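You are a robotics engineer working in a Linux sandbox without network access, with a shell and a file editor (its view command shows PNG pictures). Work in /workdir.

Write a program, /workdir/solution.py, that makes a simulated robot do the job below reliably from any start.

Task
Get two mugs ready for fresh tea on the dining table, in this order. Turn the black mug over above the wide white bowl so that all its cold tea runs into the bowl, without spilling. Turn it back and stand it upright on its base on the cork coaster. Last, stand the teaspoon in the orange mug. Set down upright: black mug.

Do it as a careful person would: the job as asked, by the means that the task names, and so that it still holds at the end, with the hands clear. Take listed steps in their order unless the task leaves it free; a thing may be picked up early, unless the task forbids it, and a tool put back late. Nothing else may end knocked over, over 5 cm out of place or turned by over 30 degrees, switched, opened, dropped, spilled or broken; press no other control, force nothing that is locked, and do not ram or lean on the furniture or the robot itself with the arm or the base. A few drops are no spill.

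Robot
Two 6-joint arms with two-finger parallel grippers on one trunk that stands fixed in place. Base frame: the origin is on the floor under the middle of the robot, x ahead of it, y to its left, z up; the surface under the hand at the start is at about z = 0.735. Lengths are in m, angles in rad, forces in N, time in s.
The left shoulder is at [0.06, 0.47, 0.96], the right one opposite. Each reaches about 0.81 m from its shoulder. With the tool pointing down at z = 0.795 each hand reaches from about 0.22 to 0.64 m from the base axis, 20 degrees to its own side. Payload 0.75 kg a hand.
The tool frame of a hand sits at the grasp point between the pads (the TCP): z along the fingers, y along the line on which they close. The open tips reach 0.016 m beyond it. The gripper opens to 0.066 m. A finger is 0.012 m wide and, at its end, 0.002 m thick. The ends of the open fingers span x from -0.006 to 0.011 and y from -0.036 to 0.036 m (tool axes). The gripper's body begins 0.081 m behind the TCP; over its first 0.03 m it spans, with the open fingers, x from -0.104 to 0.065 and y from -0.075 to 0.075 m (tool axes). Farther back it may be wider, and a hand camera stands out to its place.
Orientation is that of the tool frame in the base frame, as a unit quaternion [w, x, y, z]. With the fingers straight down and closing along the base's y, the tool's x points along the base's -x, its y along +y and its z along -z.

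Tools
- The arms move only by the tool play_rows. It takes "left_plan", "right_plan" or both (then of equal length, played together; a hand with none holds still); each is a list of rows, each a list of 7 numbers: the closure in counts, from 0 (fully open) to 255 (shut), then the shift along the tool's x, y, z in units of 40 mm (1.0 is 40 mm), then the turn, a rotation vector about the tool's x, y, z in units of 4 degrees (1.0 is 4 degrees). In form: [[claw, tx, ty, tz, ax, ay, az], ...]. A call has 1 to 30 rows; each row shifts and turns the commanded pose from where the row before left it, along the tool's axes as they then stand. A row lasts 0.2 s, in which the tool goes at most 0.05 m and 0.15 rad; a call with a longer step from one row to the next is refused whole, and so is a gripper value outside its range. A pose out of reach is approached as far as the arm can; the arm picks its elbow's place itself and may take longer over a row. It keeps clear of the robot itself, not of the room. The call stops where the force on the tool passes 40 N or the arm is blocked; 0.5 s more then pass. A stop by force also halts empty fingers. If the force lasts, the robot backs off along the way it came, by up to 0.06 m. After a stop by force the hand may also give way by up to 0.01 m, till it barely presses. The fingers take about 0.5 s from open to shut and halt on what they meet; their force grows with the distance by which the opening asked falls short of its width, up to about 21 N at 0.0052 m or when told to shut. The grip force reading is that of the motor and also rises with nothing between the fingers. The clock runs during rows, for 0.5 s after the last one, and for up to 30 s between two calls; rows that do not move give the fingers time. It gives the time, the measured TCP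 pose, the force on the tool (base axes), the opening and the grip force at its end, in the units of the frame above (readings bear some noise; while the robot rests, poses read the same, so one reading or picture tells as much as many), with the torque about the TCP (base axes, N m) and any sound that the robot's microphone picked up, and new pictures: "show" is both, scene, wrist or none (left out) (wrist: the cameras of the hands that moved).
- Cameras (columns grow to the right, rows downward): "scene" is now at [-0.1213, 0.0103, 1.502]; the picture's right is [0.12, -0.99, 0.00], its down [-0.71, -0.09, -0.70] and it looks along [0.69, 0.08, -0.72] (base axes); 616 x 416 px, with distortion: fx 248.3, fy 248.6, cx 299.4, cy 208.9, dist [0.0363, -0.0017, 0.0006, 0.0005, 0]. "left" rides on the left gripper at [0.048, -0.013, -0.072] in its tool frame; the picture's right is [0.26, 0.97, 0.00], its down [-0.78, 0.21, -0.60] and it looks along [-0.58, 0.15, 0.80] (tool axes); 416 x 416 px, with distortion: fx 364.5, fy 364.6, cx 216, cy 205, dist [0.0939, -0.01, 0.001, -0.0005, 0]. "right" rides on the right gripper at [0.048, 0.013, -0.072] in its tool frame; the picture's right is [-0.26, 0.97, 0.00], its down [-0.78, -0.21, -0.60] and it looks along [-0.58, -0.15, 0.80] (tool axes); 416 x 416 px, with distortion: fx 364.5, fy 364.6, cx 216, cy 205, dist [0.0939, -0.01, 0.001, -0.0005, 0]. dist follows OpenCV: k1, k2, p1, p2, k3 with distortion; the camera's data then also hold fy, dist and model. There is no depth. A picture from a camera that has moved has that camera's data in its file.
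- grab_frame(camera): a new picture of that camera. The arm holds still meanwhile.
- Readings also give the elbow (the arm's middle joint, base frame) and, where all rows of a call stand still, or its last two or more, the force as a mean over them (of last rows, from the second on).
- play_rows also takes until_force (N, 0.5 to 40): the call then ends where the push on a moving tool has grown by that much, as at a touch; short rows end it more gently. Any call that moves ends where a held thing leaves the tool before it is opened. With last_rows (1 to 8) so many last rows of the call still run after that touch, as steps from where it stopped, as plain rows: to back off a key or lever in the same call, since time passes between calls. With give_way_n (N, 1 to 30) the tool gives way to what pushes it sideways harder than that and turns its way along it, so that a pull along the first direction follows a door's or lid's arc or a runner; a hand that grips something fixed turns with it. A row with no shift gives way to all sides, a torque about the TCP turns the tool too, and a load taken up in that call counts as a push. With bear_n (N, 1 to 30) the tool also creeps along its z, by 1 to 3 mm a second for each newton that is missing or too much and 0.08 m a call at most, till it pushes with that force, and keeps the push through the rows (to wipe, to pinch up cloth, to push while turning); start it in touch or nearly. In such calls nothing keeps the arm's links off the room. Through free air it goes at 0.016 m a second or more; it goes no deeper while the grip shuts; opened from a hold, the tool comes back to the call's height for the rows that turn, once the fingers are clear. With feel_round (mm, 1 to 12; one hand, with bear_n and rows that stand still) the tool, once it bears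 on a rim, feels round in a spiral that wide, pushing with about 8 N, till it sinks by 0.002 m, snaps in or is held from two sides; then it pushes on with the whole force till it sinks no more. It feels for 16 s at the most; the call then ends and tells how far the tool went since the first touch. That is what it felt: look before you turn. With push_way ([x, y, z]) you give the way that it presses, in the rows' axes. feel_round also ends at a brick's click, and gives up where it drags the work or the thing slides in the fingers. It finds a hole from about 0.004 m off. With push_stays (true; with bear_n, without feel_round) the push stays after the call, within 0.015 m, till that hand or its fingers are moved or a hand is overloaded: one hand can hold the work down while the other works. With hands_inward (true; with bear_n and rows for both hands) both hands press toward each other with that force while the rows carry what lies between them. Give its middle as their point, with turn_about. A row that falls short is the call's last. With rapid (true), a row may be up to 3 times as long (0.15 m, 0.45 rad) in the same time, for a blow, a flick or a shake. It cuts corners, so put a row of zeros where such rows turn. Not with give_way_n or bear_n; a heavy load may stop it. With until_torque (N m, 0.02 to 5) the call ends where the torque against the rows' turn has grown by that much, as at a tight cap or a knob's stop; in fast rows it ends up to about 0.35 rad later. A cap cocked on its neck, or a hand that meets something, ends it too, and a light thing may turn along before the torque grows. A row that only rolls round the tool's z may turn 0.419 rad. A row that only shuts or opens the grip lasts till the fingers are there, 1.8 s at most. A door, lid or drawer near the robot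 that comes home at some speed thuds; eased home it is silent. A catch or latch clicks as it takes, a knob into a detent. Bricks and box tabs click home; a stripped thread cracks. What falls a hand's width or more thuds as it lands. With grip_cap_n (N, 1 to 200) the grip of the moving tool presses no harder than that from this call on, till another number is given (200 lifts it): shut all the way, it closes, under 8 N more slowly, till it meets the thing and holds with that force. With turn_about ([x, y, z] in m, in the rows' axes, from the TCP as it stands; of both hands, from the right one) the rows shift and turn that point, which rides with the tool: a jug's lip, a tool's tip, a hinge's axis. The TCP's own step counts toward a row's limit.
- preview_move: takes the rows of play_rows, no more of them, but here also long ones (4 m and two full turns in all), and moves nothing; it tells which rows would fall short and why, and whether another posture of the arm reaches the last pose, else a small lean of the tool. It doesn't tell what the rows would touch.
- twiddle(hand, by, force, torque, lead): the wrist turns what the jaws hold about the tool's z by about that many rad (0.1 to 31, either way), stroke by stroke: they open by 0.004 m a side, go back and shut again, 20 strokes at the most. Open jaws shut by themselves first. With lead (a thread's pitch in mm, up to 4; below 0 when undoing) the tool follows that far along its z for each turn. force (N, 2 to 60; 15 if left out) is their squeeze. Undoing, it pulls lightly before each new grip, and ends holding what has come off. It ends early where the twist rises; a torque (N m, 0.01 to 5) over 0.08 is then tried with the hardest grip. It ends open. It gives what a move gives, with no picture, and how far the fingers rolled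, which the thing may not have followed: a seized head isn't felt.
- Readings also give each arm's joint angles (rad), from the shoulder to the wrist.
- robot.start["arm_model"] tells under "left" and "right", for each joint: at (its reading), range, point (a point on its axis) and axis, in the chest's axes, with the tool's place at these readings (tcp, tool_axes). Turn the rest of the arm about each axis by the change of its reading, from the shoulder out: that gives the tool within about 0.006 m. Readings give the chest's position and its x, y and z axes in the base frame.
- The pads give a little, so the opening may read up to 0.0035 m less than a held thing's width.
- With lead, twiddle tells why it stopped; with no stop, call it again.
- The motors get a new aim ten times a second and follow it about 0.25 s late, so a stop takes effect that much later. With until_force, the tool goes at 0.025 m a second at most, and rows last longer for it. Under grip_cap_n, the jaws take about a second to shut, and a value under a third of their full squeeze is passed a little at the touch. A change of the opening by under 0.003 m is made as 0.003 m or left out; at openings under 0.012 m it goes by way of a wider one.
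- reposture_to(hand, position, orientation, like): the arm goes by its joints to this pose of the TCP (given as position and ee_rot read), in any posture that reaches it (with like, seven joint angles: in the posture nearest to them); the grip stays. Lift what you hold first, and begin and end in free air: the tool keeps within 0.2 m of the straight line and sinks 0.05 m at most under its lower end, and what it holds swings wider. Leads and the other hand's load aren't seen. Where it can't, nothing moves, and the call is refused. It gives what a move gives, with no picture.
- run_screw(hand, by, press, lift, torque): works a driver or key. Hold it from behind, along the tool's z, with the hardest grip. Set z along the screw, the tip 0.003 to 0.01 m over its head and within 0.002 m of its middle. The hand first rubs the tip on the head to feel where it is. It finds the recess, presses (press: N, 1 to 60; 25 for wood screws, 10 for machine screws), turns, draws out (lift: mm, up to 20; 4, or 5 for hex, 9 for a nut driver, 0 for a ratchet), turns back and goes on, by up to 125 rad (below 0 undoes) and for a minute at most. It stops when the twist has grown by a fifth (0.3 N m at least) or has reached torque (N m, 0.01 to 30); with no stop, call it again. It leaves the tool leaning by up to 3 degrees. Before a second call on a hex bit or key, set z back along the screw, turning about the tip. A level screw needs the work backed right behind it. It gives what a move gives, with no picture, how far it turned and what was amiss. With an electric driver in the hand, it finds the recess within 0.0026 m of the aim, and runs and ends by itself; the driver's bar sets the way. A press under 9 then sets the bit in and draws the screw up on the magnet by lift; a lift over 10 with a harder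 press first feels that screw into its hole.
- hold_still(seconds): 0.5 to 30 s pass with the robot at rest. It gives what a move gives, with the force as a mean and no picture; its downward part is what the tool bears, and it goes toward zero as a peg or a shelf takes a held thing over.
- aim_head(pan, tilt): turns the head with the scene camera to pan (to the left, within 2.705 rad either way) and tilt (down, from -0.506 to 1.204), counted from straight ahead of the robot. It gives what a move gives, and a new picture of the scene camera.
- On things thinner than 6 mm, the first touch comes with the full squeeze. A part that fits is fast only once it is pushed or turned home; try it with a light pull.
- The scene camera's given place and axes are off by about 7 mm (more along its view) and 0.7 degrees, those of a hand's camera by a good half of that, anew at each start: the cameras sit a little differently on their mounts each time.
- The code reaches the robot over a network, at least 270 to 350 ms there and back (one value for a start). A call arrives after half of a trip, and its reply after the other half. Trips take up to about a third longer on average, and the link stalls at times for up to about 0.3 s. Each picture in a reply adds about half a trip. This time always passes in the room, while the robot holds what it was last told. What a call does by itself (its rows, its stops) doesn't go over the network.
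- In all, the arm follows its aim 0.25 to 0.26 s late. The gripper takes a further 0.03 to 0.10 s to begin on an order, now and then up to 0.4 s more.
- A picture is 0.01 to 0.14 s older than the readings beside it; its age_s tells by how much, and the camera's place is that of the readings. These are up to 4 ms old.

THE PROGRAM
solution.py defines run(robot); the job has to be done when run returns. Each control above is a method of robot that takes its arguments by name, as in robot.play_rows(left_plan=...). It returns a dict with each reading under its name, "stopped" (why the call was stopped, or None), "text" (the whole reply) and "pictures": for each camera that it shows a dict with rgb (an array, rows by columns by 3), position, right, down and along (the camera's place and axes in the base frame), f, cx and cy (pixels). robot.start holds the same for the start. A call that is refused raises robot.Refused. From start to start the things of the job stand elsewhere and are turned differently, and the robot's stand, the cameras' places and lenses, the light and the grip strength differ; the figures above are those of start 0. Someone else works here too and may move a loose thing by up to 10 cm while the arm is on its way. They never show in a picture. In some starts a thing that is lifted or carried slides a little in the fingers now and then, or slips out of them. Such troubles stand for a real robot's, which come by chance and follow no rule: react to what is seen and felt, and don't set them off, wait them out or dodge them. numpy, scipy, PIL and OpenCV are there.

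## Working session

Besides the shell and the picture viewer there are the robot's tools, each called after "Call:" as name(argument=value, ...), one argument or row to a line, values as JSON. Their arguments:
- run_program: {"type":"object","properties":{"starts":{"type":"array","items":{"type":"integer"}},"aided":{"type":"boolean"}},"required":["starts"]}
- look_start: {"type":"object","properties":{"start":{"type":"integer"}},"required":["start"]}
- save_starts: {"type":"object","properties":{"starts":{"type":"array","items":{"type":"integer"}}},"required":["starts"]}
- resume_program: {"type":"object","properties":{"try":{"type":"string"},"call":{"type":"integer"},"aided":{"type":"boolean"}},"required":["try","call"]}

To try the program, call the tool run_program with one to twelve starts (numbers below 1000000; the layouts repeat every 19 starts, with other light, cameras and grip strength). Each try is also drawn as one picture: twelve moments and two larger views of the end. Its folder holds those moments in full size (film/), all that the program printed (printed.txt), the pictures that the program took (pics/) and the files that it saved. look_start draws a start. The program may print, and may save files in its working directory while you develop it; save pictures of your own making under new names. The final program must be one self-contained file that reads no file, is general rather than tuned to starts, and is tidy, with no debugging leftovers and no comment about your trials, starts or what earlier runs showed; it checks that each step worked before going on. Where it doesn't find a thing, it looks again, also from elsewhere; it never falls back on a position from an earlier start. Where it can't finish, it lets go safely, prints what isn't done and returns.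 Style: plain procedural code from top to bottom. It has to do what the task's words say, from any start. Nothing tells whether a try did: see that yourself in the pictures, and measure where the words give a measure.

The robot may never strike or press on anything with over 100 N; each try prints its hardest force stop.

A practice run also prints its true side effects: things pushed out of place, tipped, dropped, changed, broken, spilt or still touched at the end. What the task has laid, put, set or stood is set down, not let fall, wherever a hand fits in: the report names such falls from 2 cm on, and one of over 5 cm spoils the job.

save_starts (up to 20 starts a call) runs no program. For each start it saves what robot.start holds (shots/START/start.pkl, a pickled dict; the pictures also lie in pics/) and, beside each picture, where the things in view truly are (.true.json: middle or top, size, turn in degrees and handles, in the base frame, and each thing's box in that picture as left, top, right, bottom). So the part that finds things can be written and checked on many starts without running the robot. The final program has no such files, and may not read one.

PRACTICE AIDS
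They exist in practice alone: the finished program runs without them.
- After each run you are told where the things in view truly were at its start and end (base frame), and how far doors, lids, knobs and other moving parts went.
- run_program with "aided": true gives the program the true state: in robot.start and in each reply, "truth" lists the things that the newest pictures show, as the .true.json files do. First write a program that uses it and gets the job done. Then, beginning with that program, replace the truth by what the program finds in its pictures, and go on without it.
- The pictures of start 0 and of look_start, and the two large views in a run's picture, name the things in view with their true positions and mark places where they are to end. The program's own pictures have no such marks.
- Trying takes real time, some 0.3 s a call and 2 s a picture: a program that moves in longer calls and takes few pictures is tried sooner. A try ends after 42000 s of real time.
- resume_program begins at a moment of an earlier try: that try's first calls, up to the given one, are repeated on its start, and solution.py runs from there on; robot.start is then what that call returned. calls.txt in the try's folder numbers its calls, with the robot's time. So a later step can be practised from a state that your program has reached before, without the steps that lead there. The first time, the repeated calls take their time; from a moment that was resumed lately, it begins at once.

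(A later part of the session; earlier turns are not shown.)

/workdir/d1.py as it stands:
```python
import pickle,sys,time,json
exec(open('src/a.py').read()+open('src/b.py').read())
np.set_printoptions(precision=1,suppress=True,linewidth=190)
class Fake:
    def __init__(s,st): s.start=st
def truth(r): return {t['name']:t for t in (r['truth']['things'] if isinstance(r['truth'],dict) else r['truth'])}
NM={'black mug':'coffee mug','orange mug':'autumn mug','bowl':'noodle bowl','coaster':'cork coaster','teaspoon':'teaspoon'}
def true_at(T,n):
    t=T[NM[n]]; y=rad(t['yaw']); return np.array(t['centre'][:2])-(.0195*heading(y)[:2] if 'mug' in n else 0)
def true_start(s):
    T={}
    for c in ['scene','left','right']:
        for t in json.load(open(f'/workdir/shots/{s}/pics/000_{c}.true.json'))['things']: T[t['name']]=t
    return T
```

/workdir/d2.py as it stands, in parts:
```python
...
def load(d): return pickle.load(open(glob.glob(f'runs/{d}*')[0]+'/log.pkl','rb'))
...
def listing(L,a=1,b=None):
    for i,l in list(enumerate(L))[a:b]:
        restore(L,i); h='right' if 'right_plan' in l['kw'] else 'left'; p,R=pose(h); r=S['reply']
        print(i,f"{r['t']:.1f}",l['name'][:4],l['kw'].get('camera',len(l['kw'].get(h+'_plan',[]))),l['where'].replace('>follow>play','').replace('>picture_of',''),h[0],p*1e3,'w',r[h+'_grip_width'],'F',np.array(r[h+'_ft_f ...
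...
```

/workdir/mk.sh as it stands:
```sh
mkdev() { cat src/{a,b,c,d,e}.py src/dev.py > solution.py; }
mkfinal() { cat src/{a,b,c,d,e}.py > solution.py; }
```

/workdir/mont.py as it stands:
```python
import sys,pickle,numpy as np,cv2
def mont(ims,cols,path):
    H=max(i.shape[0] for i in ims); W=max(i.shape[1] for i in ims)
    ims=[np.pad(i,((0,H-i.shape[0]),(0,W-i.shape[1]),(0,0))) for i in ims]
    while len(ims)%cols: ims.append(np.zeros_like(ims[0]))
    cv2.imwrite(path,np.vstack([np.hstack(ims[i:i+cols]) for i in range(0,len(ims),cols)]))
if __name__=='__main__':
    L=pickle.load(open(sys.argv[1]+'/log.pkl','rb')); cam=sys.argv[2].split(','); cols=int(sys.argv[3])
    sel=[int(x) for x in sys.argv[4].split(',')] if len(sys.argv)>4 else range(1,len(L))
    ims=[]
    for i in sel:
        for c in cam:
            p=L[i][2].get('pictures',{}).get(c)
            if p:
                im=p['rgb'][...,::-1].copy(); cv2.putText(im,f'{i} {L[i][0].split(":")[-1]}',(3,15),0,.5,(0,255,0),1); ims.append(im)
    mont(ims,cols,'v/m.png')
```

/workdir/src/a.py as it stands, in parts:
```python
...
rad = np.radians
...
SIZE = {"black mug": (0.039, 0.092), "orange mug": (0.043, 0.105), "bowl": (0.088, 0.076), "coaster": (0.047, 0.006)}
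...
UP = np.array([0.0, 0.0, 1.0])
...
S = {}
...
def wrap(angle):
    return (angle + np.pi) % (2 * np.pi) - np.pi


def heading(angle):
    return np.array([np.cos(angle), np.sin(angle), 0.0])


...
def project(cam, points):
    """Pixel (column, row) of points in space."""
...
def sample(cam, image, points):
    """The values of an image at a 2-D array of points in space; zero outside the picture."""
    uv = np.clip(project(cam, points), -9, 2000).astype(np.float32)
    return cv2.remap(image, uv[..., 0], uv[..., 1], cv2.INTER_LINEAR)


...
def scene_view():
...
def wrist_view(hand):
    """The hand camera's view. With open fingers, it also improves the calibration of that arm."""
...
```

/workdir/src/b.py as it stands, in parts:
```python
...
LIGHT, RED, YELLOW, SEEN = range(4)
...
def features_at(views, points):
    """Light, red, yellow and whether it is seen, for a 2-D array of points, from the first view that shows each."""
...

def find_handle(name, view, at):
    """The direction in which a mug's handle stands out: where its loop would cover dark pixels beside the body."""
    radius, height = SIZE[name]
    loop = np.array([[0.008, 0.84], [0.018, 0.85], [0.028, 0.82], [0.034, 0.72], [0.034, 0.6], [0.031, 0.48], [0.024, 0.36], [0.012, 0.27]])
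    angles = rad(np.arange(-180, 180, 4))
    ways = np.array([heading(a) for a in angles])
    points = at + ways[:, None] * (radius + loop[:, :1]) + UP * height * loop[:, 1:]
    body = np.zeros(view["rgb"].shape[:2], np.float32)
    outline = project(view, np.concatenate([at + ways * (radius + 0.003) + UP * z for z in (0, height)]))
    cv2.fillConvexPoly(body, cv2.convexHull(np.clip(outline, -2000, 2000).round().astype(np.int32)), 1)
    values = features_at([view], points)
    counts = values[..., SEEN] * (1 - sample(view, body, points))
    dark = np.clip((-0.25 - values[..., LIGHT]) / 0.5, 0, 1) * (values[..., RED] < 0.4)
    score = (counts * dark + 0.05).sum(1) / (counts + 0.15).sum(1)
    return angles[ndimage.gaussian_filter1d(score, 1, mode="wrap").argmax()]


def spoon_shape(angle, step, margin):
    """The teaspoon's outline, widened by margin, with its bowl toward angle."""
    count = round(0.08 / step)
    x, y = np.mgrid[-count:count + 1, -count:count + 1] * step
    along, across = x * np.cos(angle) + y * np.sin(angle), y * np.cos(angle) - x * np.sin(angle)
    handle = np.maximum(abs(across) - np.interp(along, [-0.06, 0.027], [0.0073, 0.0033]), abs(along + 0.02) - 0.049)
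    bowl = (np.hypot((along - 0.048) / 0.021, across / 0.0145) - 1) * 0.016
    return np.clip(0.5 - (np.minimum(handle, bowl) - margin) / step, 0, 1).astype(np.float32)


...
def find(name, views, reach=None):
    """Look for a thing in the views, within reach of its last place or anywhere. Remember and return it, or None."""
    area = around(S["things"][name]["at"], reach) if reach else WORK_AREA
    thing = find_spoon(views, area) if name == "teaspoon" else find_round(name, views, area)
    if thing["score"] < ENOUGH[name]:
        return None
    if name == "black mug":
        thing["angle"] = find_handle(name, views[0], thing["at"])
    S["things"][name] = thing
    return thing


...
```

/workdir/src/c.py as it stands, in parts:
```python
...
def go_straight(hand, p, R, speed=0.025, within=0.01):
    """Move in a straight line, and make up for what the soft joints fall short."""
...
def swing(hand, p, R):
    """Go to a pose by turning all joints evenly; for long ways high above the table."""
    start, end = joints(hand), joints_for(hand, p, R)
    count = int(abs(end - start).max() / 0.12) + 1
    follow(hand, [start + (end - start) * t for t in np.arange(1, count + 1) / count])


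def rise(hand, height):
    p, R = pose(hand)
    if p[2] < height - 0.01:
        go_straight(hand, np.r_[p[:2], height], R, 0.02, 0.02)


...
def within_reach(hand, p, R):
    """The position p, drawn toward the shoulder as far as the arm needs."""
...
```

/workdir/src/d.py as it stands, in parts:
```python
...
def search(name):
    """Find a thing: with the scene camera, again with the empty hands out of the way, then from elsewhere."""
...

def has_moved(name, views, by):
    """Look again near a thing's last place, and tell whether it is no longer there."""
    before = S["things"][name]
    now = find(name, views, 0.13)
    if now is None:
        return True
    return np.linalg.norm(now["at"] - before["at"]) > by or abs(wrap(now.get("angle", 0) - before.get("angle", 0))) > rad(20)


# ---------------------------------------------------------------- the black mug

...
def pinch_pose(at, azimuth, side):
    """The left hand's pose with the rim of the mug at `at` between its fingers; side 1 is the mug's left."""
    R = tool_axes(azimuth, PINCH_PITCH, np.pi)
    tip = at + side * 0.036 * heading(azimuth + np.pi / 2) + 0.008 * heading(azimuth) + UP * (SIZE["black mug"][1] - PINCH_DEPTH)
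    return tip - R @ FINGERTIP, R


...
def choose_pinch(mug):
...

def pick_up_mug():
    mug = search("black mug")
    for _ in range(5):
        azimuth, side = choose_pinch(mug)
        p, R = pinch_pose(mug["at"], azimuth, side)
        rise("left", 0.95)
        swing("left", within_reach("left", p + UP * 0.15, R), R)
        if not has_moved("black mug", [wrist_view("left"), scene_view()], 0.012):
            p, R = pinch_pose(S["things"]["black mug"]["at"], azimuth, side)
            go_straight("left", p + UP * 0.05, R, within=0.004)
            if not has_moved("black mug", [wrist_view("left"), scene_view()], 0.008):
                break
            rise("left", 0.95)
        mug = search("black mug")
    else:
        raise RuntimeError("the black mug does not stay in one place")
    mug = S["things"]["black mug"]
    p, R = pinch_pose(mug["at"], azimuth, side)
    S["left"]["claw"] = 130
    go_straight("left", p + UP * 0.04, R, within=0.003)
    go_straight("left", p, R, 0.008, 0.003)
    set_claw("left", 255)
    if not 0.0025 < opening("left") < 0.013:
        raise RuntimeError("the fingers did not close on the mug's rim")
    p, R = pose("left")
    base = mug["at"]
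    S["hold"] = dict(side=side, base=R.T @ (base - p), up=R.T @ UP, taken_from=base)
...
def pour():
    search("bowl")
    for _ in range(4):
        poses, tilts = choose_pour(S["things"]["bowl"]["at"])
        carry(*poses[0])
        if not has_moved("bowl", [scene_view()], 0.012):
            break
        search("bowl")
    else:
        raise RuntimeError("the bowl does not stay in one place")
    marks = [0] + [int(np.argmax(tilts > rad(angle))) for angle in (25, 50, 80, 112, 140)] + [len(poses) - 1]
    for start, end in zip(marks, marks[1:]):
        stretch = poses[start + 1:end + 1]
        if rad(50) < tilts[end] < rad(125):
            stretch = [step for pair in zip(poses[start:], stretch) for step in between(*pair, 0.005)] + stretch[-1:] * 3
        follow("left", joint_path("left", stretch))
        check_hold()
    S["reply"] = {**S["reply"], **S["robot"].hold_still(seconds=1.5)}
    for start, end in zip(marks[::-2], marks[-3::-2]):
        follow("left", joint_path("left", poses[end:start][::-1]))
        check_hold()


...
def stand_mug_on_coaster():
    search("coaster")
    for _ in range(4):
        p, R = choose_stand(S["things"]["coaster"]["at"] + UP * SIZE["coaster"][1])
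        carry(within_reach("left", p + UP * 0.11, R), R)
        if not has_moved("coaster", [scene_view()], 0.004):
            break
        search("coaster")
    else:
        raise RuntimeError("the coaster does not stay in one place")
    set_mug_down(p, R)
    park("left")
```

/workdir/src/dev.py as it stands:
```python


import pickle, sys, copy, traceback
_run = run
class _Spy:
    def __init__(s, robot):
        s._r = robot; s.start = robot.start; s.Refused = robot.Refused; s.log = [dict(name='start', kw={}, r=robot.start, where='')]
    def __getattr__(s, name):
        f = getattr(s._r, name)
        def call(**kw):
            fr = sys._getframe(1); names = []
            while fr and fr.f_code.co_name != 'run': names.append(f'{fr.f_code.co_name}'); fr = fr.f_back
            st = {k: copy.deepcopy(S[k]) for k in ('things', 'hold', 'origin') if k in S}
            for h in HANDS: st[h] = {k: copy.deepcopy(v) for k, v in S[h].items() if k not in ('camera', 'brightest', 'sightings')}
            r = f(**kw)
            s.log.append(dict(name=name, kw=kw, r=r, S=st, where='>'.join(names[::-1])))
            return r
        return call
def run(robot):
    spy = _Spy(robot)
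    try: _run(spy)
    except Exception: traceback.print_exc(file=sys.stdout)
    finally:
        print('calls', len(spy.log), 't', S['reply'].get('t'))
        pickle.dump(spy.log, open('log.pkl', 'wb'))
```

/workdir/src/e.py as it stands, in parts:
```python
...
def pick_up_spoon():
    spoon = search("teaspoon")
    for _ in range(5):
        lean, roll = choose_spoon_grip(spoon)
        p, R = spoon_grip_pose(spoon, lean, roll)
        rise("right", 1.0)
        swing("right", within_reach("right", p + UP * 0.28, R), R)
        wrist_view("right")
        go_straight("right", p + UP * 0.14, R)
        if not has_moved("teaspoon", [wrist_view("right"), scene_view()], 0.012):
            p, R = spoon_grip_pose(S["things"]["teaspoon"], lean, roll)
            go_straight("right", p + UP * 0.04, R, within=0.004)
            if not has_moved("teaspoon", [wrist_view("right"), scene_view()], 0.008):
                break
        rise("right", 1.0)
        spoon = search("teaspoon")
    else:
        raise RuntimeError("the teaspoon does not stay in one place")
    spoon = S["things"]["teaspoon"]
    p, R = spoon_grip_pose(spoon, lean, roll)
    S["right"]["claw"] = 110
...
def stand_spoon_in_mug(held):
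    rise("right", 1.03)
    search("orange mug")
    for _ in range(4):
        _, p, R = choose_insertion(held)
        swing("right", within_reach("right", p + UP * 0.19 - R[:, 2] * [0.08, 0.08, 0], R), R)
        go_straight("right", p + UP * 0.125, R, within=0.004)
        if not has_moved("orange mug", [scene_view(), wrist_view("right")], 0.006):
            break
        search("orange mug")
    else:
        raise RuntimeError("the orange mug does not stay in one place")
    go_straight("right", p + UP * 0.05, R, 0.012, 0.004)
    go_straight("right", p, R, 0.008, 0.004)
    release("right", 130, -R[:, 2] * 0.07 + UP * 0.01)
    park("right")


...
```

View /workdir/v/m.png

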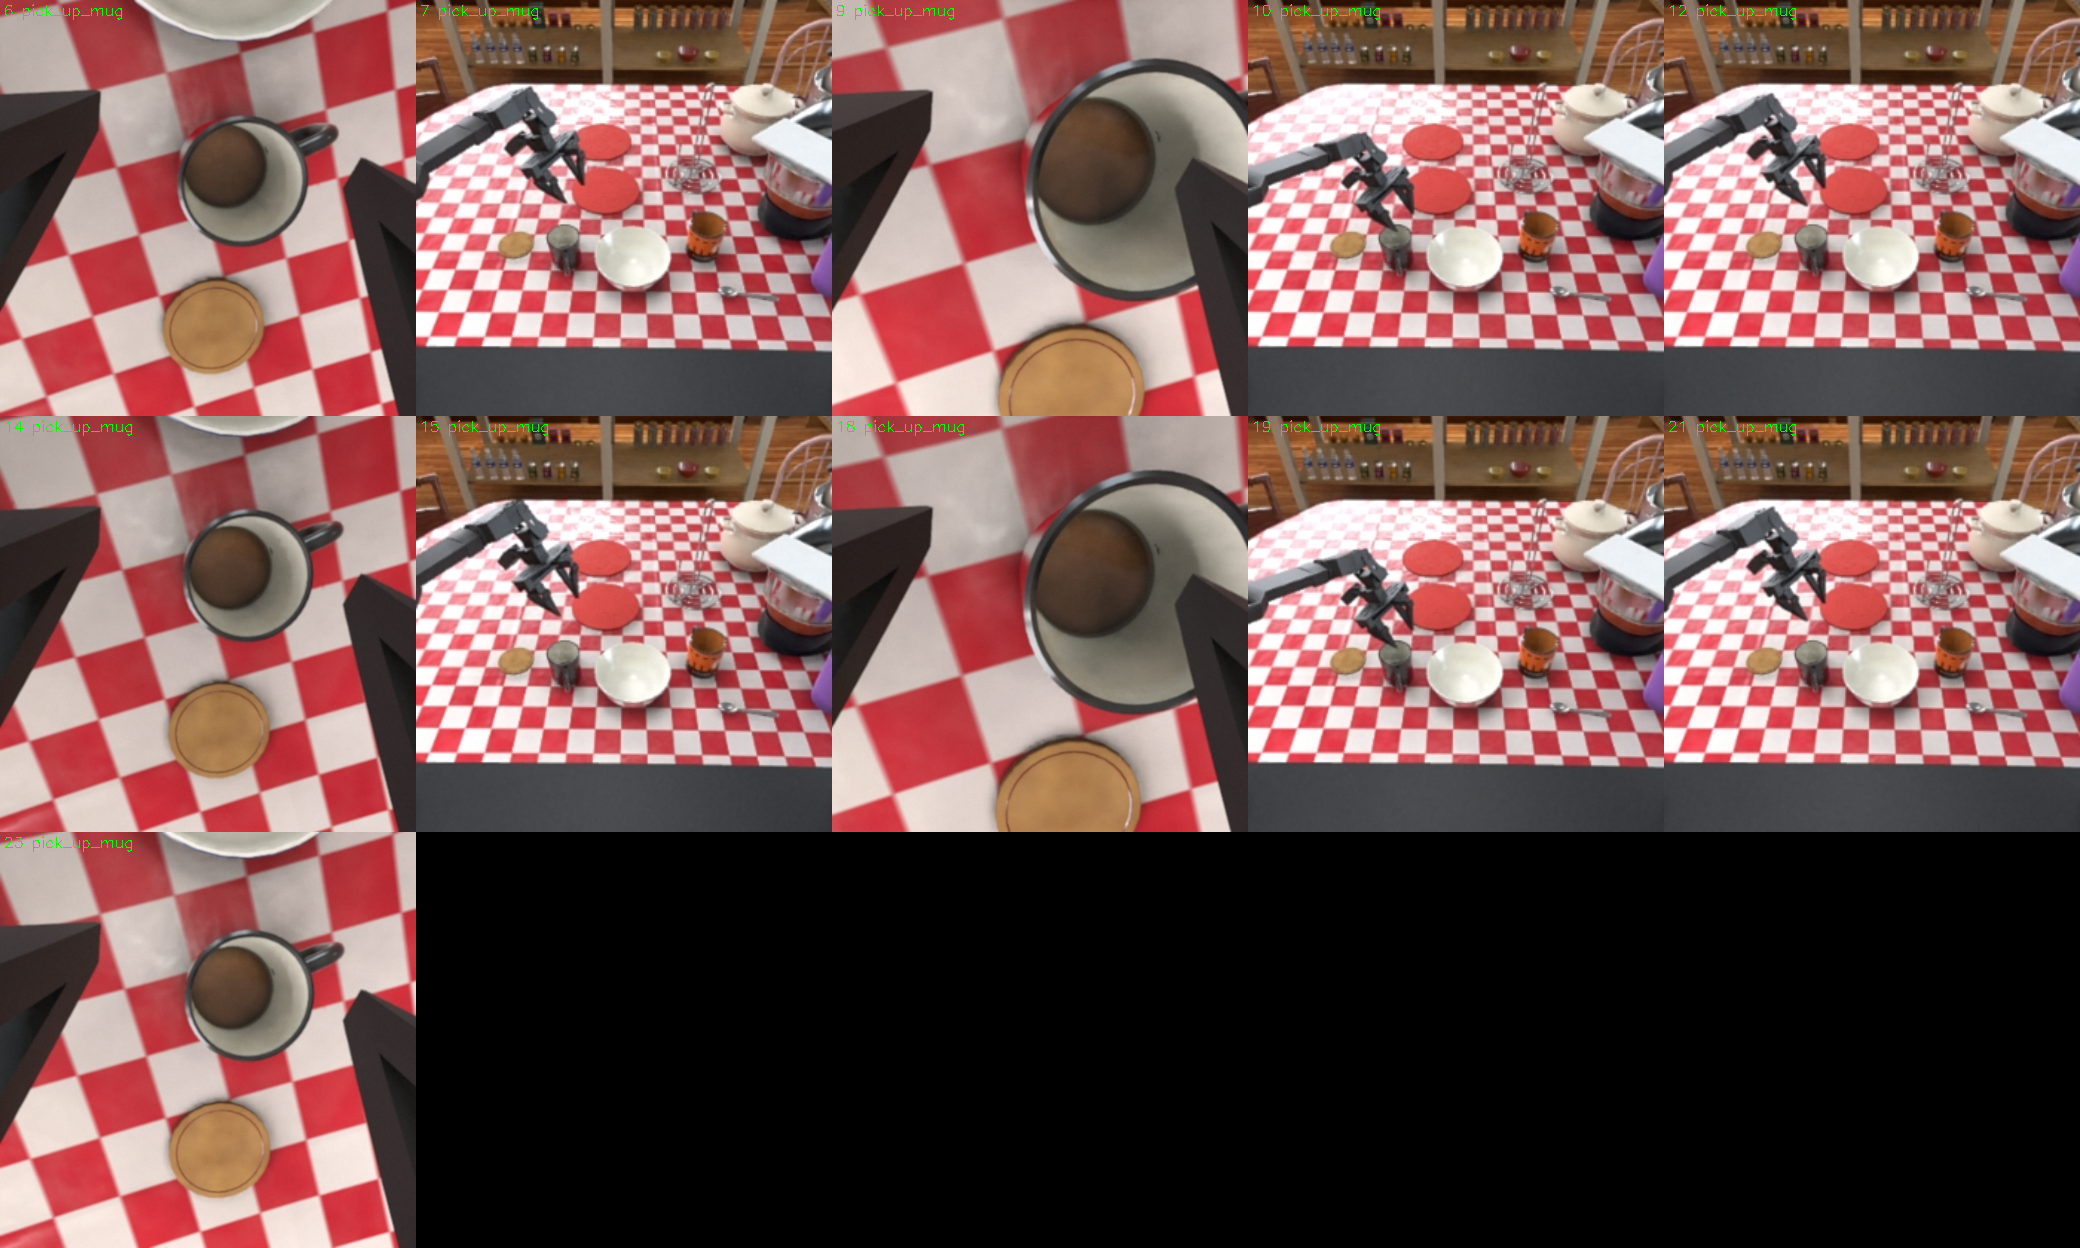

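```bash
cd /workdir && python - <<'E'
s=open('src/b.py').read()
a=s.index('def find_handle'); b=s.index('def spoon_shape')
s=s[:a]+'''def find_handle(views, at):
    """The direction of the black mug's handle: where its loop would cover dark pixels beside the body."""
    radius, height = SIZE["black mug"]
    loop = np.array([[0.047, 0.077], [0.057, 0.078], [0.067, 0.075], [0.073, 0.066], [0.073, 0.055], [0.07, 0.044], [0.063, 0.033], [0.051, 0.025]])
    angles = rad(np.arange(-180, 180, 4))
    ways = np.array([heading(a) for a in angles])
    points = at + ways[:, None] * loop[:, :1] + UP * loop[:, 1:]
    dark, total = 0.3, 1.0
    for view in views:
        body = np.zeros(view["rgb"].shape[:2], np.float32)
        outline = project(view, np.concatenate([at + ways * (radius + 0.003) + UP * z for z in (0, height)]))
        cv2.fillConvexPoly(body, cv2.convexHull(np.clip(outline, -2000, 2000).round().astype(np.int32)), 1)
        values = features_at([view], points)
        counts = values[..., SEEN] * (1 - sample(view, body, points))
        dark = dark + (counts * np.clip((-0.25 - values[..., LIGHT]) / 0.5, 0, 1) * (values[..., RED] < 0.4)).sum(1)
        total = total + counts.sum(1)
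    return angles[ndimage.gaussian_filter1d(dark / total, 1, mode="wrap").argmax()]


'''+s[b:]
s=s.replace('find_handle(name, views[0], thing["at"])','find_handle(views, thing["at"])')
open('src/b.py','w').write(s)
s=open('src/d.py').read()
a=s.index('def has_moved'); b=s.index('# ---------------------------------------------------------------- the black mug')
s=s[:a]+'''def still_there(name, views, shift, turn=np.pi):
    """Look at a thing again, and tell whether it is where it was. If not, find its new place."""
    before = S["things"][name]
    now = find(name, views, 0.13) or search(name)
    return np.linalg.norm(now["at"] - before["at"]) <= shift and abs(wrap(now.get("angle", 0) - before.get("angle", 0))) <= turn


'''+s[b:]
a=s.index('def pick_up_mug'); b=s.index('    S["left"]["claw"] = 130')
s=s[:a]+'''def pick_up_mug():
    search("black mug")
    for _ in range(5):
        mug = S["things"]["black mug"]
        azimuth, side = choose_pinch(mug)
        p, R = pinch_pose(mug["at"], azimuth, side)
        rise("left", 0.95)
        swing("left", within_reach("left", p + UP * 0.15, R), R)
        if still_there("black mug", [wrist_view("left"), scene_view()], 0.012, rad(12)):
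            mug = S["things"]["black mug"]
            p, R = pinch_pose(mug["at"], azimuth, side)
            go_straight("left", p + UP * 0.05, R, within=0.004)
            if still_there("black mug", [wrist_view("left"), scene_view()], 0.008):
                break
    else:
        raise RuntimeError("the black mug does not stay in one place")
    mug = dict(mug, at=S["things"]["black mug"]["at"])
    p, R = pinch_pose(mug["at"], azimuth, side)
'''+s[b:]
s=s.replace('''        if not has_moved("bowl", [scene_view()], 0.012):
            break
        search("bowl")
''','''        if still_there("bowl", [scene_view()], 0.012):
            break
''').replace('''        if not has_moved("coaster", [scene_view()], 0.004):
            break
        search("coaster")
''','''        if still_there("coaster", [scene_view()], 0.004):
            break
''')
open('src/d.py','w').write(s)
s=open('src/e.py').read()
s=s.replace('''    spoon = search("teaspoon")
    for _ in range(5):
''','''    search("teaspoon")
    for _ in range(5):
        spoon = S["things"]["teaspoon"]
''').replace('if not has_moved("teaspoon", [wrist_view("right"), scene_view()], 0.012)','if still_there("teaspoon", [wrist_view("right"), scene_view()], 0.012, rad(15))').replace('if not has_moved("teaspoon", [wrist_view("right"), scene_view()], 0.008)','if still_there("teaspoon", [wrist_view("right"), scene_view()], 0.008, rad(10))').replace('''        rise("right", 1.0)
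        spoon = search("teaspoon")
''','').replace('''        if not has_moved("orange mug", [scene_view(), wrist_view("right")], 0.006):
            break
        search("orange mug")
''','''        if still_there("orange mug", [scene_view(), wrist_view("right")], 0.006):
            break
''')
open('src/e.py','w').write(s)
E
. mk.sh; mkdev
```

```text
(no output)
```

Call:
run_program(
  starts=[0],
  aided=true,
)

```text
start 0: the program ran to its end; ended at 154 s after 76 calls; force stops 1, the hardest at 44 N; side effects: none; picture: runs/008_start0/film.png
truly, at the start (base frame, m): coffee mug middle [0.44, 0.146, 0.781], turned -170.0 degrees; noodle bowl middle [0.419, -0.019, 0.773], turned -172.0 degrees; cork coaster middle [0.504, 0.291, 0.738], turned -117.0 degrees; teaspoon middle [0.355, -0.296, 0.74], turned -7.0 degrees; autumn mug middle [0.508, -0.197, 0.788], turned 16.0 degrees; plastic box lid middle [0.575, -0.425, 0.988], turned 130.0 degrees
truly, at the end (base frame, m): coffee mug middle [0.516, 0.27, 0.787], turned -76.0 degrees; noodle bowl middle [0.419, -0.019, 0.773], turned -172.0 degrees; cork coaster middle [0.506, 0.29, 0.738], turned -117.0 degrees; teaspoon middle [0.355, -0.296, 0.74], turned -7.0 degrees; autumn mug middle [0.487, -0.247, 0.788], turned 15.0 degrees; plastic tub middle [0.395, -0.51, 0.805], turned 90.0 degrees; plastic box lid middle [0.575, -0.425, 0.988], turned 130.0 degrees; oval platter middle [0.66, -0.525, 0.741], turned 130.0 degrees; black roasting pan middle [0.66, -0.525, 0.786], turned 130.0 degrees; oilcloth clip middle [0.233, -0.693, 0.723], turned 90.0 degrees; copper roasting pan middle [0.66, -0.525, 0.859], turned 130.0 degrees; steel roasting pan middle [0.66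, -0.525, 0.937], turned 130.0 degrees
Not done: the right arm was stopped: stopped in row 1 (right hand): the force on the tool passed its limit at 44 N (the readings are from after the stop); the commanded pose is now the measured one
calls 77 t 154.0
```

```bash
cd /workdir && cat > t17.py <<'E'
exec(open('d2.py').read())
L=load(sys.argv[1]); listing(L,*[int(x) for x in sys.argv[2:]])
E
python t17.py 008
```

```text
1 3.7 play 13 survey>park>swing l [ 269.2  471.6 1149.2] w 0.0659 F [11.1 -1.7  6.1] sag [ 1.5 -0.1 -0.1 -1.2 -0.3  1.7] 
2 3.7 grab right survey>wrist_view l [ 269.2  471.6 1149.2] w 0.0659 F [11.1 -1.7  6.1] sag [ 1.5 -0.1 -0.1 -1.2 -0.3  1.7] 
3 8.1 play 13 survey>park>swing r [ 266.5 -470.6 1151.4] w 0.0659 F [ 8.7 -0.5  7.9] sag [ 1.6  0.4 -0.  -1.4 -0.6  1.6] 
4 9.6 aim_ 0 survey l [ 267.5  472.6 1148.6] w 0.0659 F [ 8.7 -1.3  3.6] sag [ 1.5 -0.1 -0.1 -1.2 -0.3  1.7] 
5 17.1 play 13 pick_up_mug>swing l [471.4 129.1 962. ] w 0.0659 F [-20.9  12.1  -4.2] sag [ 0.2 -0.2  0.  -0.6 -0.   0.1] 
6 17.1 grab left pick_up_mug>wrist_view l [472.  127.1 962.4] w 0.0659 F [-20.9  12.1  -4.2] sag [ 0.2 -0.2  0.  -0.6 -0.   0.1] 
7 17.1 grab scene pick_up_mug>scene_view l [472.  127.1 962.4] w 0.0659 F [-20.9  12.1  -4.2] sag [ 0.2 -0.2  0.  -0.6 -0.   0.1] 
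8 20.3 play 5 pick_up_mug>go_straight l [487.1 133.1 860.5] w 0.0659 F [ 2.5 -1.3  5.5] sag [ 0.1 -0.6  0.1 -0.8 -0.3  0.5] 
9 20.3 grab left pick_up_mug>wrist_view l [487.1 133.1 860.5] w 0.0659 F [ 2.5 -1.3  5.5] sag [ 0.1 -0.6  0.1 -0.8 -0.3  0.5] 
10 20.3 grab scene pick_up_mug>scene_view l [487.1 133.1 860.5] w 0.0659 F [ 2.5 -1.3  5.5] sag [ 0.1 -0.6  0.1 -0.8 -0.3  0.5] 
11 22.7 play 1 pick_up_mug>go_straight l [489.1 132.5 852.5] w 0.0319 F [ 2.3 -1.1  5.1] sag [ 0.2 -0.6 -0.1 -0.9  0.   0.9] 
12 24.6 play 5 pick_up_mug>go_straight l [489.8 132.9 815. ] w 0.0319 F [ 3.3 -0.8  4.8] sag [ 0.2 -0.5  0.  -0.7 -0.1  0.3] 
13 26.2 play 3 pick_up_mug>set_claw>play l [490.2 132.8 813.5] w 0.0074 F [ 5.2 -1.9  8. ] sag [ 0.2 -0.5  0.  -0.7 -0.1  0.3] 
14 28.1 play 5 pick_up_mug>go_straight l [488.3 135.9 840.2] w 0.0076 F [  3.6  -2.4 -12.6] sag [ 0.2 -1.8  0.  -0.2 -0.2  0.4] 
15 29.3 play 1 pick_up_mug>go_straight l [490.5 132.2 857.1] w 0.0076 F [ 21.1 -11.5  -8.1] sag [ 0.2 -1.6  0.2 -0.3 -0.4 -0.2] 
16 29.3 grab scene pour>search>scene_view l [490.5 132.2 857.1] w 0.0076 F [ 21.1 -11.5  -8.1] sag [ 0.2 -1.6  0.2 -0.3 -0.4 -0.2] 
17 32.1 play 4 pour>carry>rise>go_straight l [490.9 132.8 932. ] w 0.0076 F [  2.5  -1.7 -11.5] sag [ 0.3 -1.8  0.  -0.2 -0.3  0.2] 
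18 34.7 play 8 pour>carry l [452.2  -9.4 945.6] w 0.0076 F [-18.2  19.7  -5.7] sag [ 0.  -1.3  0.7  0.5 -0.3  0.1] 
19 35.8 play 1 pour>carry>go_straight l [446.7  -9.2 933.9] w 0.0074 F [ 1.9 -4.   3.1] sag [-0.3 -1.1 -0.1 -0.1  0.1 -0.3] 
20 35.8 grab scene pour>scene_view l [446.7  -9.2 933.9] w 0.0074 F [ 1.9 -4.   3.1] sag [-0.3 -1.1 -0.1 -0.1  0.1 -0.3] 
21 39.0 play 8 pour l [472.5 -49.1 945.2] w 0.0074 F [ 7.3 -6.  -0.6] sag [ 0.1 -1.3 -0.5  0.   0.   0.4] 
22 41.9 play 10 pour l [463.4 -59.5 953.7] w 0.0074 F [ 19.4 -18.5  -8. ] sag [ 0.1 -1.9 -0.4 -0.2  0.   0.7] 
23 45.6 play 14 pour l [429.  -41.3 951. ] w 0.0072 F [ 12.3 -11.2  -9.1] sag [ 0.2 -1.6 -0.2  0.  -0.1 -0.3] 
24 49.5 play 15 pour l [395.7 -16.6 942.2] w 0.0072 F [-0.1 -0.4  3.8] sag [ 0.  -0.9 -0.1  0.  -0.  -0.4] 
25 52.0 play 8 pour l [374.9   4.2 950.8] w 0.0072 F [-7.2  7.9  7. ] sag [-0.2 -0.4 -0.2 -0.3  0.5 -0.4] 
26 54.1 play 6 pour l [377.8  -3.7 980.6] w 0.0072 F [-7.8 10.1  6.1] sag [-0.1 -0.4 -0.3 -0.4  0.4 -0.1] 
27 56.4 hold 0 pour l [377.   -4.5 980.1] w 0.0072 F [-6.5  7.4  5.4] sag [-0.1 -0.4 -0.3 -0.4  0.4 -0.1] 
28 60.2 play 14 pour l [395.2 -16.3 925.2] w 0.0072 F [ -0.8   1.2 -14.9] sag [ 0.1 -1.6  0.3  0.9  0.5 -0.9] 
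29 65.0 play 20 pour l [459.1 -58.6 965.3] w 0.007 F [-15.3  14.   -1.8] sag [ 0.1 -0.8 -0.3  0.1 -0.2  0.4] 
30 68.8 play 14 pour l [451.5  -8.6 930.2] w 0.0067 F [ -0.1  -0.7 -11.4] sag [-0.2 -1.6  0.2  0.8 -0.3 -0.3] 
31 68.8 grab scene stand_mug_on_coaster>search>scene_view l [451.5  -8.6 930.2] w 0.0067 F [ -0.1  -0.7 -11.4] sag [-0.2 -1.6  0.2  0.8 -0.3 -0.3] 
32 73.8 play 14 stand_mug_on_coaster>carry l [522.9 328.9 934.8] w 0.0067 F [16.5 -3.3 -4.8] sag [ 0.4 -1.1 -0.8 -0.9  0.2  1.3] 
33 74.9 play 1 stand_mug_on_coaster>carry>go_straight l [527.6 325.7 935.4] w 0.0067 F [-14.6   4.3  -2.2] sag [ 0.4 -0.7 -0.4 -1.   0.2  1.1] 
34 76.0 play 1 stand_mug_on_coaster>carry>go_straight l [525.4 325.9 929.7] w 0.0067 F [-0.2 -0.4  0.8] sag [ 0.2 -0.8 -0.3 -0.8  0.2  0.8] 
35 76.0 grab scene stand_mug_on_coaster>scene_view l [525.4 325.9 929.7] w 0.0067 F [-0.2 -0.4  0.8] sag [ 0.2 -0.8 -0.3 -0.8  0.2  0.8] 
36 79.0 play 7 stand_mug_on_coaster>set_mug_down>go_straight l [523.2 324.3 840. ] w 0.0067 F [ 2.7 -0.8  4.9] sag [ 0.  -0.7 -0.2 -1.  -0.4  1. ] 
37 80.2 play 1 stand_mug_on_coaster>set_mug_down>go_straight l [524.8 326.4 837.9] w 0.0067 F [-0.8  0.7  2.2] sag [-0.  -0.8 -0.5 -1.5  0.1  1.3] 
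38 81.3 play 1 stand_mug_on_coaster>set_mug_down>lower_to_touch l [524.4 326.9 832.9] w 0.0067 F [-4.2  0.9  3.8] sag [-0.  -0.8 -0.5 -1.5  0.1  1.3] 
39 82.4 play 1 stand_mug_on_coaster>set_mug_down>lower_to_touch l [526.3 327.4 830.2] w 0.0067 F [ 1.6 -0.4  3.7] sag [-0.  -0.8 -0.5 -1.5  0.1  1.3] 
40 83.5 play 1 stand_mug_on_coaster>set_mug_down>lower_to_touch l [526.1 327.6 824.2] w 0.0067 F [-1.5  0.3  6.2] sag [-0.  -0.8 -0.5 -1.5  0.1  1.3] 
41 84.6 play 1 stand_mug_on_coaster>set_mug_down>lower_to_touch l [527.7 326.9 824.6] w 0.0067 F [ 1.1  0.9 10.2] sag [-0.  -0.8 -0.5 -1.5  0.1  1.3] 
42 86.3 play 3 stand_mug_on_coaster>set_mug_down>release>set_claw>play l [527.8 327.3 822.1] w 0.0327 F [0.2 0.1 5.9] sag [-0.  -0.8 -0.5 -1.5  0.1  1.3] 
43 88.2 play 5 stand_mug_on_coaster>set_mug_down>release>go_straight l [530.5 328.3 886.6] w 0.0327 F [ 0.7 -0.9 -9.6] sag [ 0.1 -0.6  0.1 -1.2 -0.3  0.8] 
44 90.3 play 6 stand_mug_on_coaster>park>rise>go_straight l [530.5 331.2 999.5] w 0.0327 F [ 3.3 -1.  -8.8] sag [ 0.4 -0.5 -0.2 -1.1 -0.2  0.7] 
45 95.8 play 23 stand_mug_on_coaster>park>swing l [ 267.9  476.2 1152.5] w 0.0655 F [10.2  0.   7. ] sag [ 2.   0.2 -0.1 -0.9 -0.2  1.6] 
46 95.8 grab scene pick_up_spoon>search>scene_view l [ 267.9  476.2 1152.5] w 0.0655 F [10.2  0.   7. ] sag [ 2.   0.2 -0.1 -0.9 -0.2  1.6] 
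47 103.4 play 18 pick_up_spoon>swing r [ 349.7 -334.8 1028.3] w 0.0659 F [ 1.  -1.4  6.5] sag [ 0.2  0.  -0.2 -0.8  0.   0.3] 
48 103.4 grab right pick_up_spoon>wrist_view l [ 266.2  476.6 1151.9] w 0.0655 F [ 7.1 -1.   3.2] sag [ 2.   0.2 -0.1 -0.9 -0.2  1.6] 
49 106.5 play 6 pick_up_spoon>go_straight r [ 351.3 -337.7  892.9] w 0.0659 F [0.6 1.3 7.8] sag [-0.  -0.1  0.2 -1.  -0.1  0.8] 
50 106.5 grab right pick_up_spoon>wrist_view l [ 265.8  476.8 1151.9] w 0.0655 F [ 6.9 -1.1  2.1] sag [ 2.   0.2 -0.1 -0.9 -0.2  1.6] 
51 106.5 grab scene pick_up_spoon>scene_view l [ 265.8  476.8 1151.9] w 0.0655 F [ 6.9 -1.1  2.1] sag [ 2.   0.2 -0.1 -0.9 -0.2  1.6] 
52 110.5 play 5 pick_up_spoon>go_straight r [ 345.8 -336.1  791.9] w 0.0659 F [ 3.6 -0.4  6.5] sag [-0.1  0.1 -0.2 -1.3 -0.1  1.1] 
53 110.5 grab right pick_up_spoon>wrist_view l [ 265.4  476.8 1152.3] w 0.0655 F [ 4.3  1.2 -0.7] sag [ 2.   0.2 -0.1 -0.9 -0.2  1.6] 
54 110.5 grab scene pick_up_spoon>scene_view l [ 265.4  476.8 1152.3] w 0.0655 F [ 4.3  1.2 -0.7] sag [ 2.   0.2 -0.1 -0.9 -0.2  1.6] 
55 115.6 play 11 pick_up_spoon>rise>go_straight r [ 345.8 -342.5 1001.2] w 0.0659 F [ 0.4  1.6 -8.7] sag [ 0.3  0.4 -0.2 -0.2 -0.3  0.2] 
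56 122.5 play 30 pick_up_spoon>swing r [ 452.8 -168.7 1028.6] w 0.0659 F [-19.3 -14.8 -10.2] sag [ 0.3  0.4 -0.2 -0.2 -0.3  0.2] 
57 123.9 play 2 pick_up_spoon>swing r [ 454.5 -159.  1026. ] w 0.0659 F [-11.1  -9.7  -4.1] sag [ 0.3 -0.4  0.1  0.  -0.4  0.1] 
58 123.9 grab right pick_up_spoon>wrist_view l [ 264.8  476.8 1152.5] w 0.0655 F [3.5 0.  0.2] sag [ 2.   0.2 -0.1 -0.9 -0.2  1.6] 
59 126.8 play 6 pick_up_spoon>go_straight r [ 501.  -115.2  890.6] w 0.0659 F [-22.2 -15.5  -2.1] sag [ 0.1 -0.6  0.2 -0.4 -0.  -0.4] 
60 126.8 grab right pick_up_spoon>wrist_view l [ 264.5  476.8 1152.9] w 0.0655 F [ 2.8 -0.6  0.8] sag [ 2.   0.2 -0.1 -0.9 -0.2  1.6] 
61 126.8 grab scene pick_up_spoon>scene_view l [ 264.5  476.8 1152.9] w 0.0655 F [ 2.8 -0.6  0.8] sag [ 2.   0.2 -0.1 -0.9 -0.2  1.6] 
62 130.9 play 6 pick_up_spoon>rise>go_straight r [ 491.7 -122.3  993.9] w 0.0659 F [18.4 14.1  3.6] sag [-0.1 -2.3  1.9 -0.4 -1.7  0.3] 
63 137.8 play 30 pick_up_spoon>swing r [ 362.9 -333.6 1042.6] w 0.0659 F [13.   5.9  6.2] sag [-0.1 -2.3  1.9 -0.4 -1.7  0.3] 
64 139.0 play 2 pick_up_spoon>swing r [ 346.1 -345.1 1033. ] w 0.0659 F [13.   5.1  5.8] sag [ 0.4 -0.6  0.2 -0.9 -0.   0.6] 
65 139.0 grab right pick_up_spoon>wrist_view l [ 263.9  476.8 1153.3] w 0.0655 F [ 1.8 -0.1 -0.1] sag [ 2.   0.2 -0.1 -0.9 -0.2  1.6] 
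66 141.8 play 6 pick_up_spoon>go_straight r [ 347.5 -343.9  893.3] w 0.0659 F [1.8 0.5 7.4] sag [ 0.3  0.2 -0.3 -1.  -0.   1.2] 
67 141.8 grab right pick_up_spoon>wrist_view l [ 263.9  476.8 1153.3] w 0.0655 F [ 2.4 -0.1  0.6] sag [ 2.   0.2 -0.1 -0.9 -0.2  1.6] 
68 141.8 grab scene pick_up_spoon>scene_view l [ 263.9  476.8 1153.3] w 0.0655 F [ 2.4 -0.1  0.6] sag [ 2.   0.2 -0.1 -0.9 -0.2  1.6] 
69 145.7 play 5 pick_up_spoon>go_straight r [ 344.  -332.9  792.3] w 0.0659 F [3.7 0.8 7.7] sag [-0.2  0.2 -0.2 -1.  -0.4  0. ] 
70 145.7 grab right pick_up_spoon>wrist_view l [ 263.9  476.8 1153.3] w 0.0655 F [2.  0.5 1.6] sag [ 2.   0.2 -0.1 -0.9 -0.2  1.6] 
71 145.7 grab scene pick_up_spoon>scene_view l [ 263.9  476.8 1153.3] w 0.0655 F [2.  0.5 1.6] sag [ 2.   0.2 -0.1 -0.9 -0.2  1.6] 
72 149.3 play 3 pick_up_spoon>go_straight r [ 346.3 -331.7  763.7] w 0.038 F [3.1 1.8 6.5] sag [-0.4  0.1 -0.1 -1.8 -0.2  1.5] 
73 150.4 play 1 pick_up_spoon>lower_to_touch r [ 345.4 -335.4  757.6] w 0.038 F [1.3 0.6 6.8] sag [-0.4  0.1 -0.1 -1.8 -0.2  1.5] 
74 151.5 play 1 pick_up_spoon>lower_to_touch r [ 344.9 -336.   752. ] w 0.038 F [-3.9 -2.6  7.5] sag [-0.4  0.1 -0.1 -1.8 -0.2  1.5] 
75 152.6 play 1 pick_up_spoon>lower_to_touch r [ 345.7 -335.6  751.1] w 0.0378 F [-12.3  -6.3  22.5] sag [-0.4  0.1 -0.1 -1.8 -0.2  1.5] 
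76 154.0 play 1 pick_up_spoon>lower_to_touch r [ 346.1 -336.1  751.1] w 0.0369 F [ 0.8 -0.5  7.4] sag [-0.4  0.1 -0.1 -1.8 -0.2  1.5] stopped in row 1 (right hand): the force on the tool passed its limit at 44 N (the readings are from after the stop); the commanded pose is now the measured one
```

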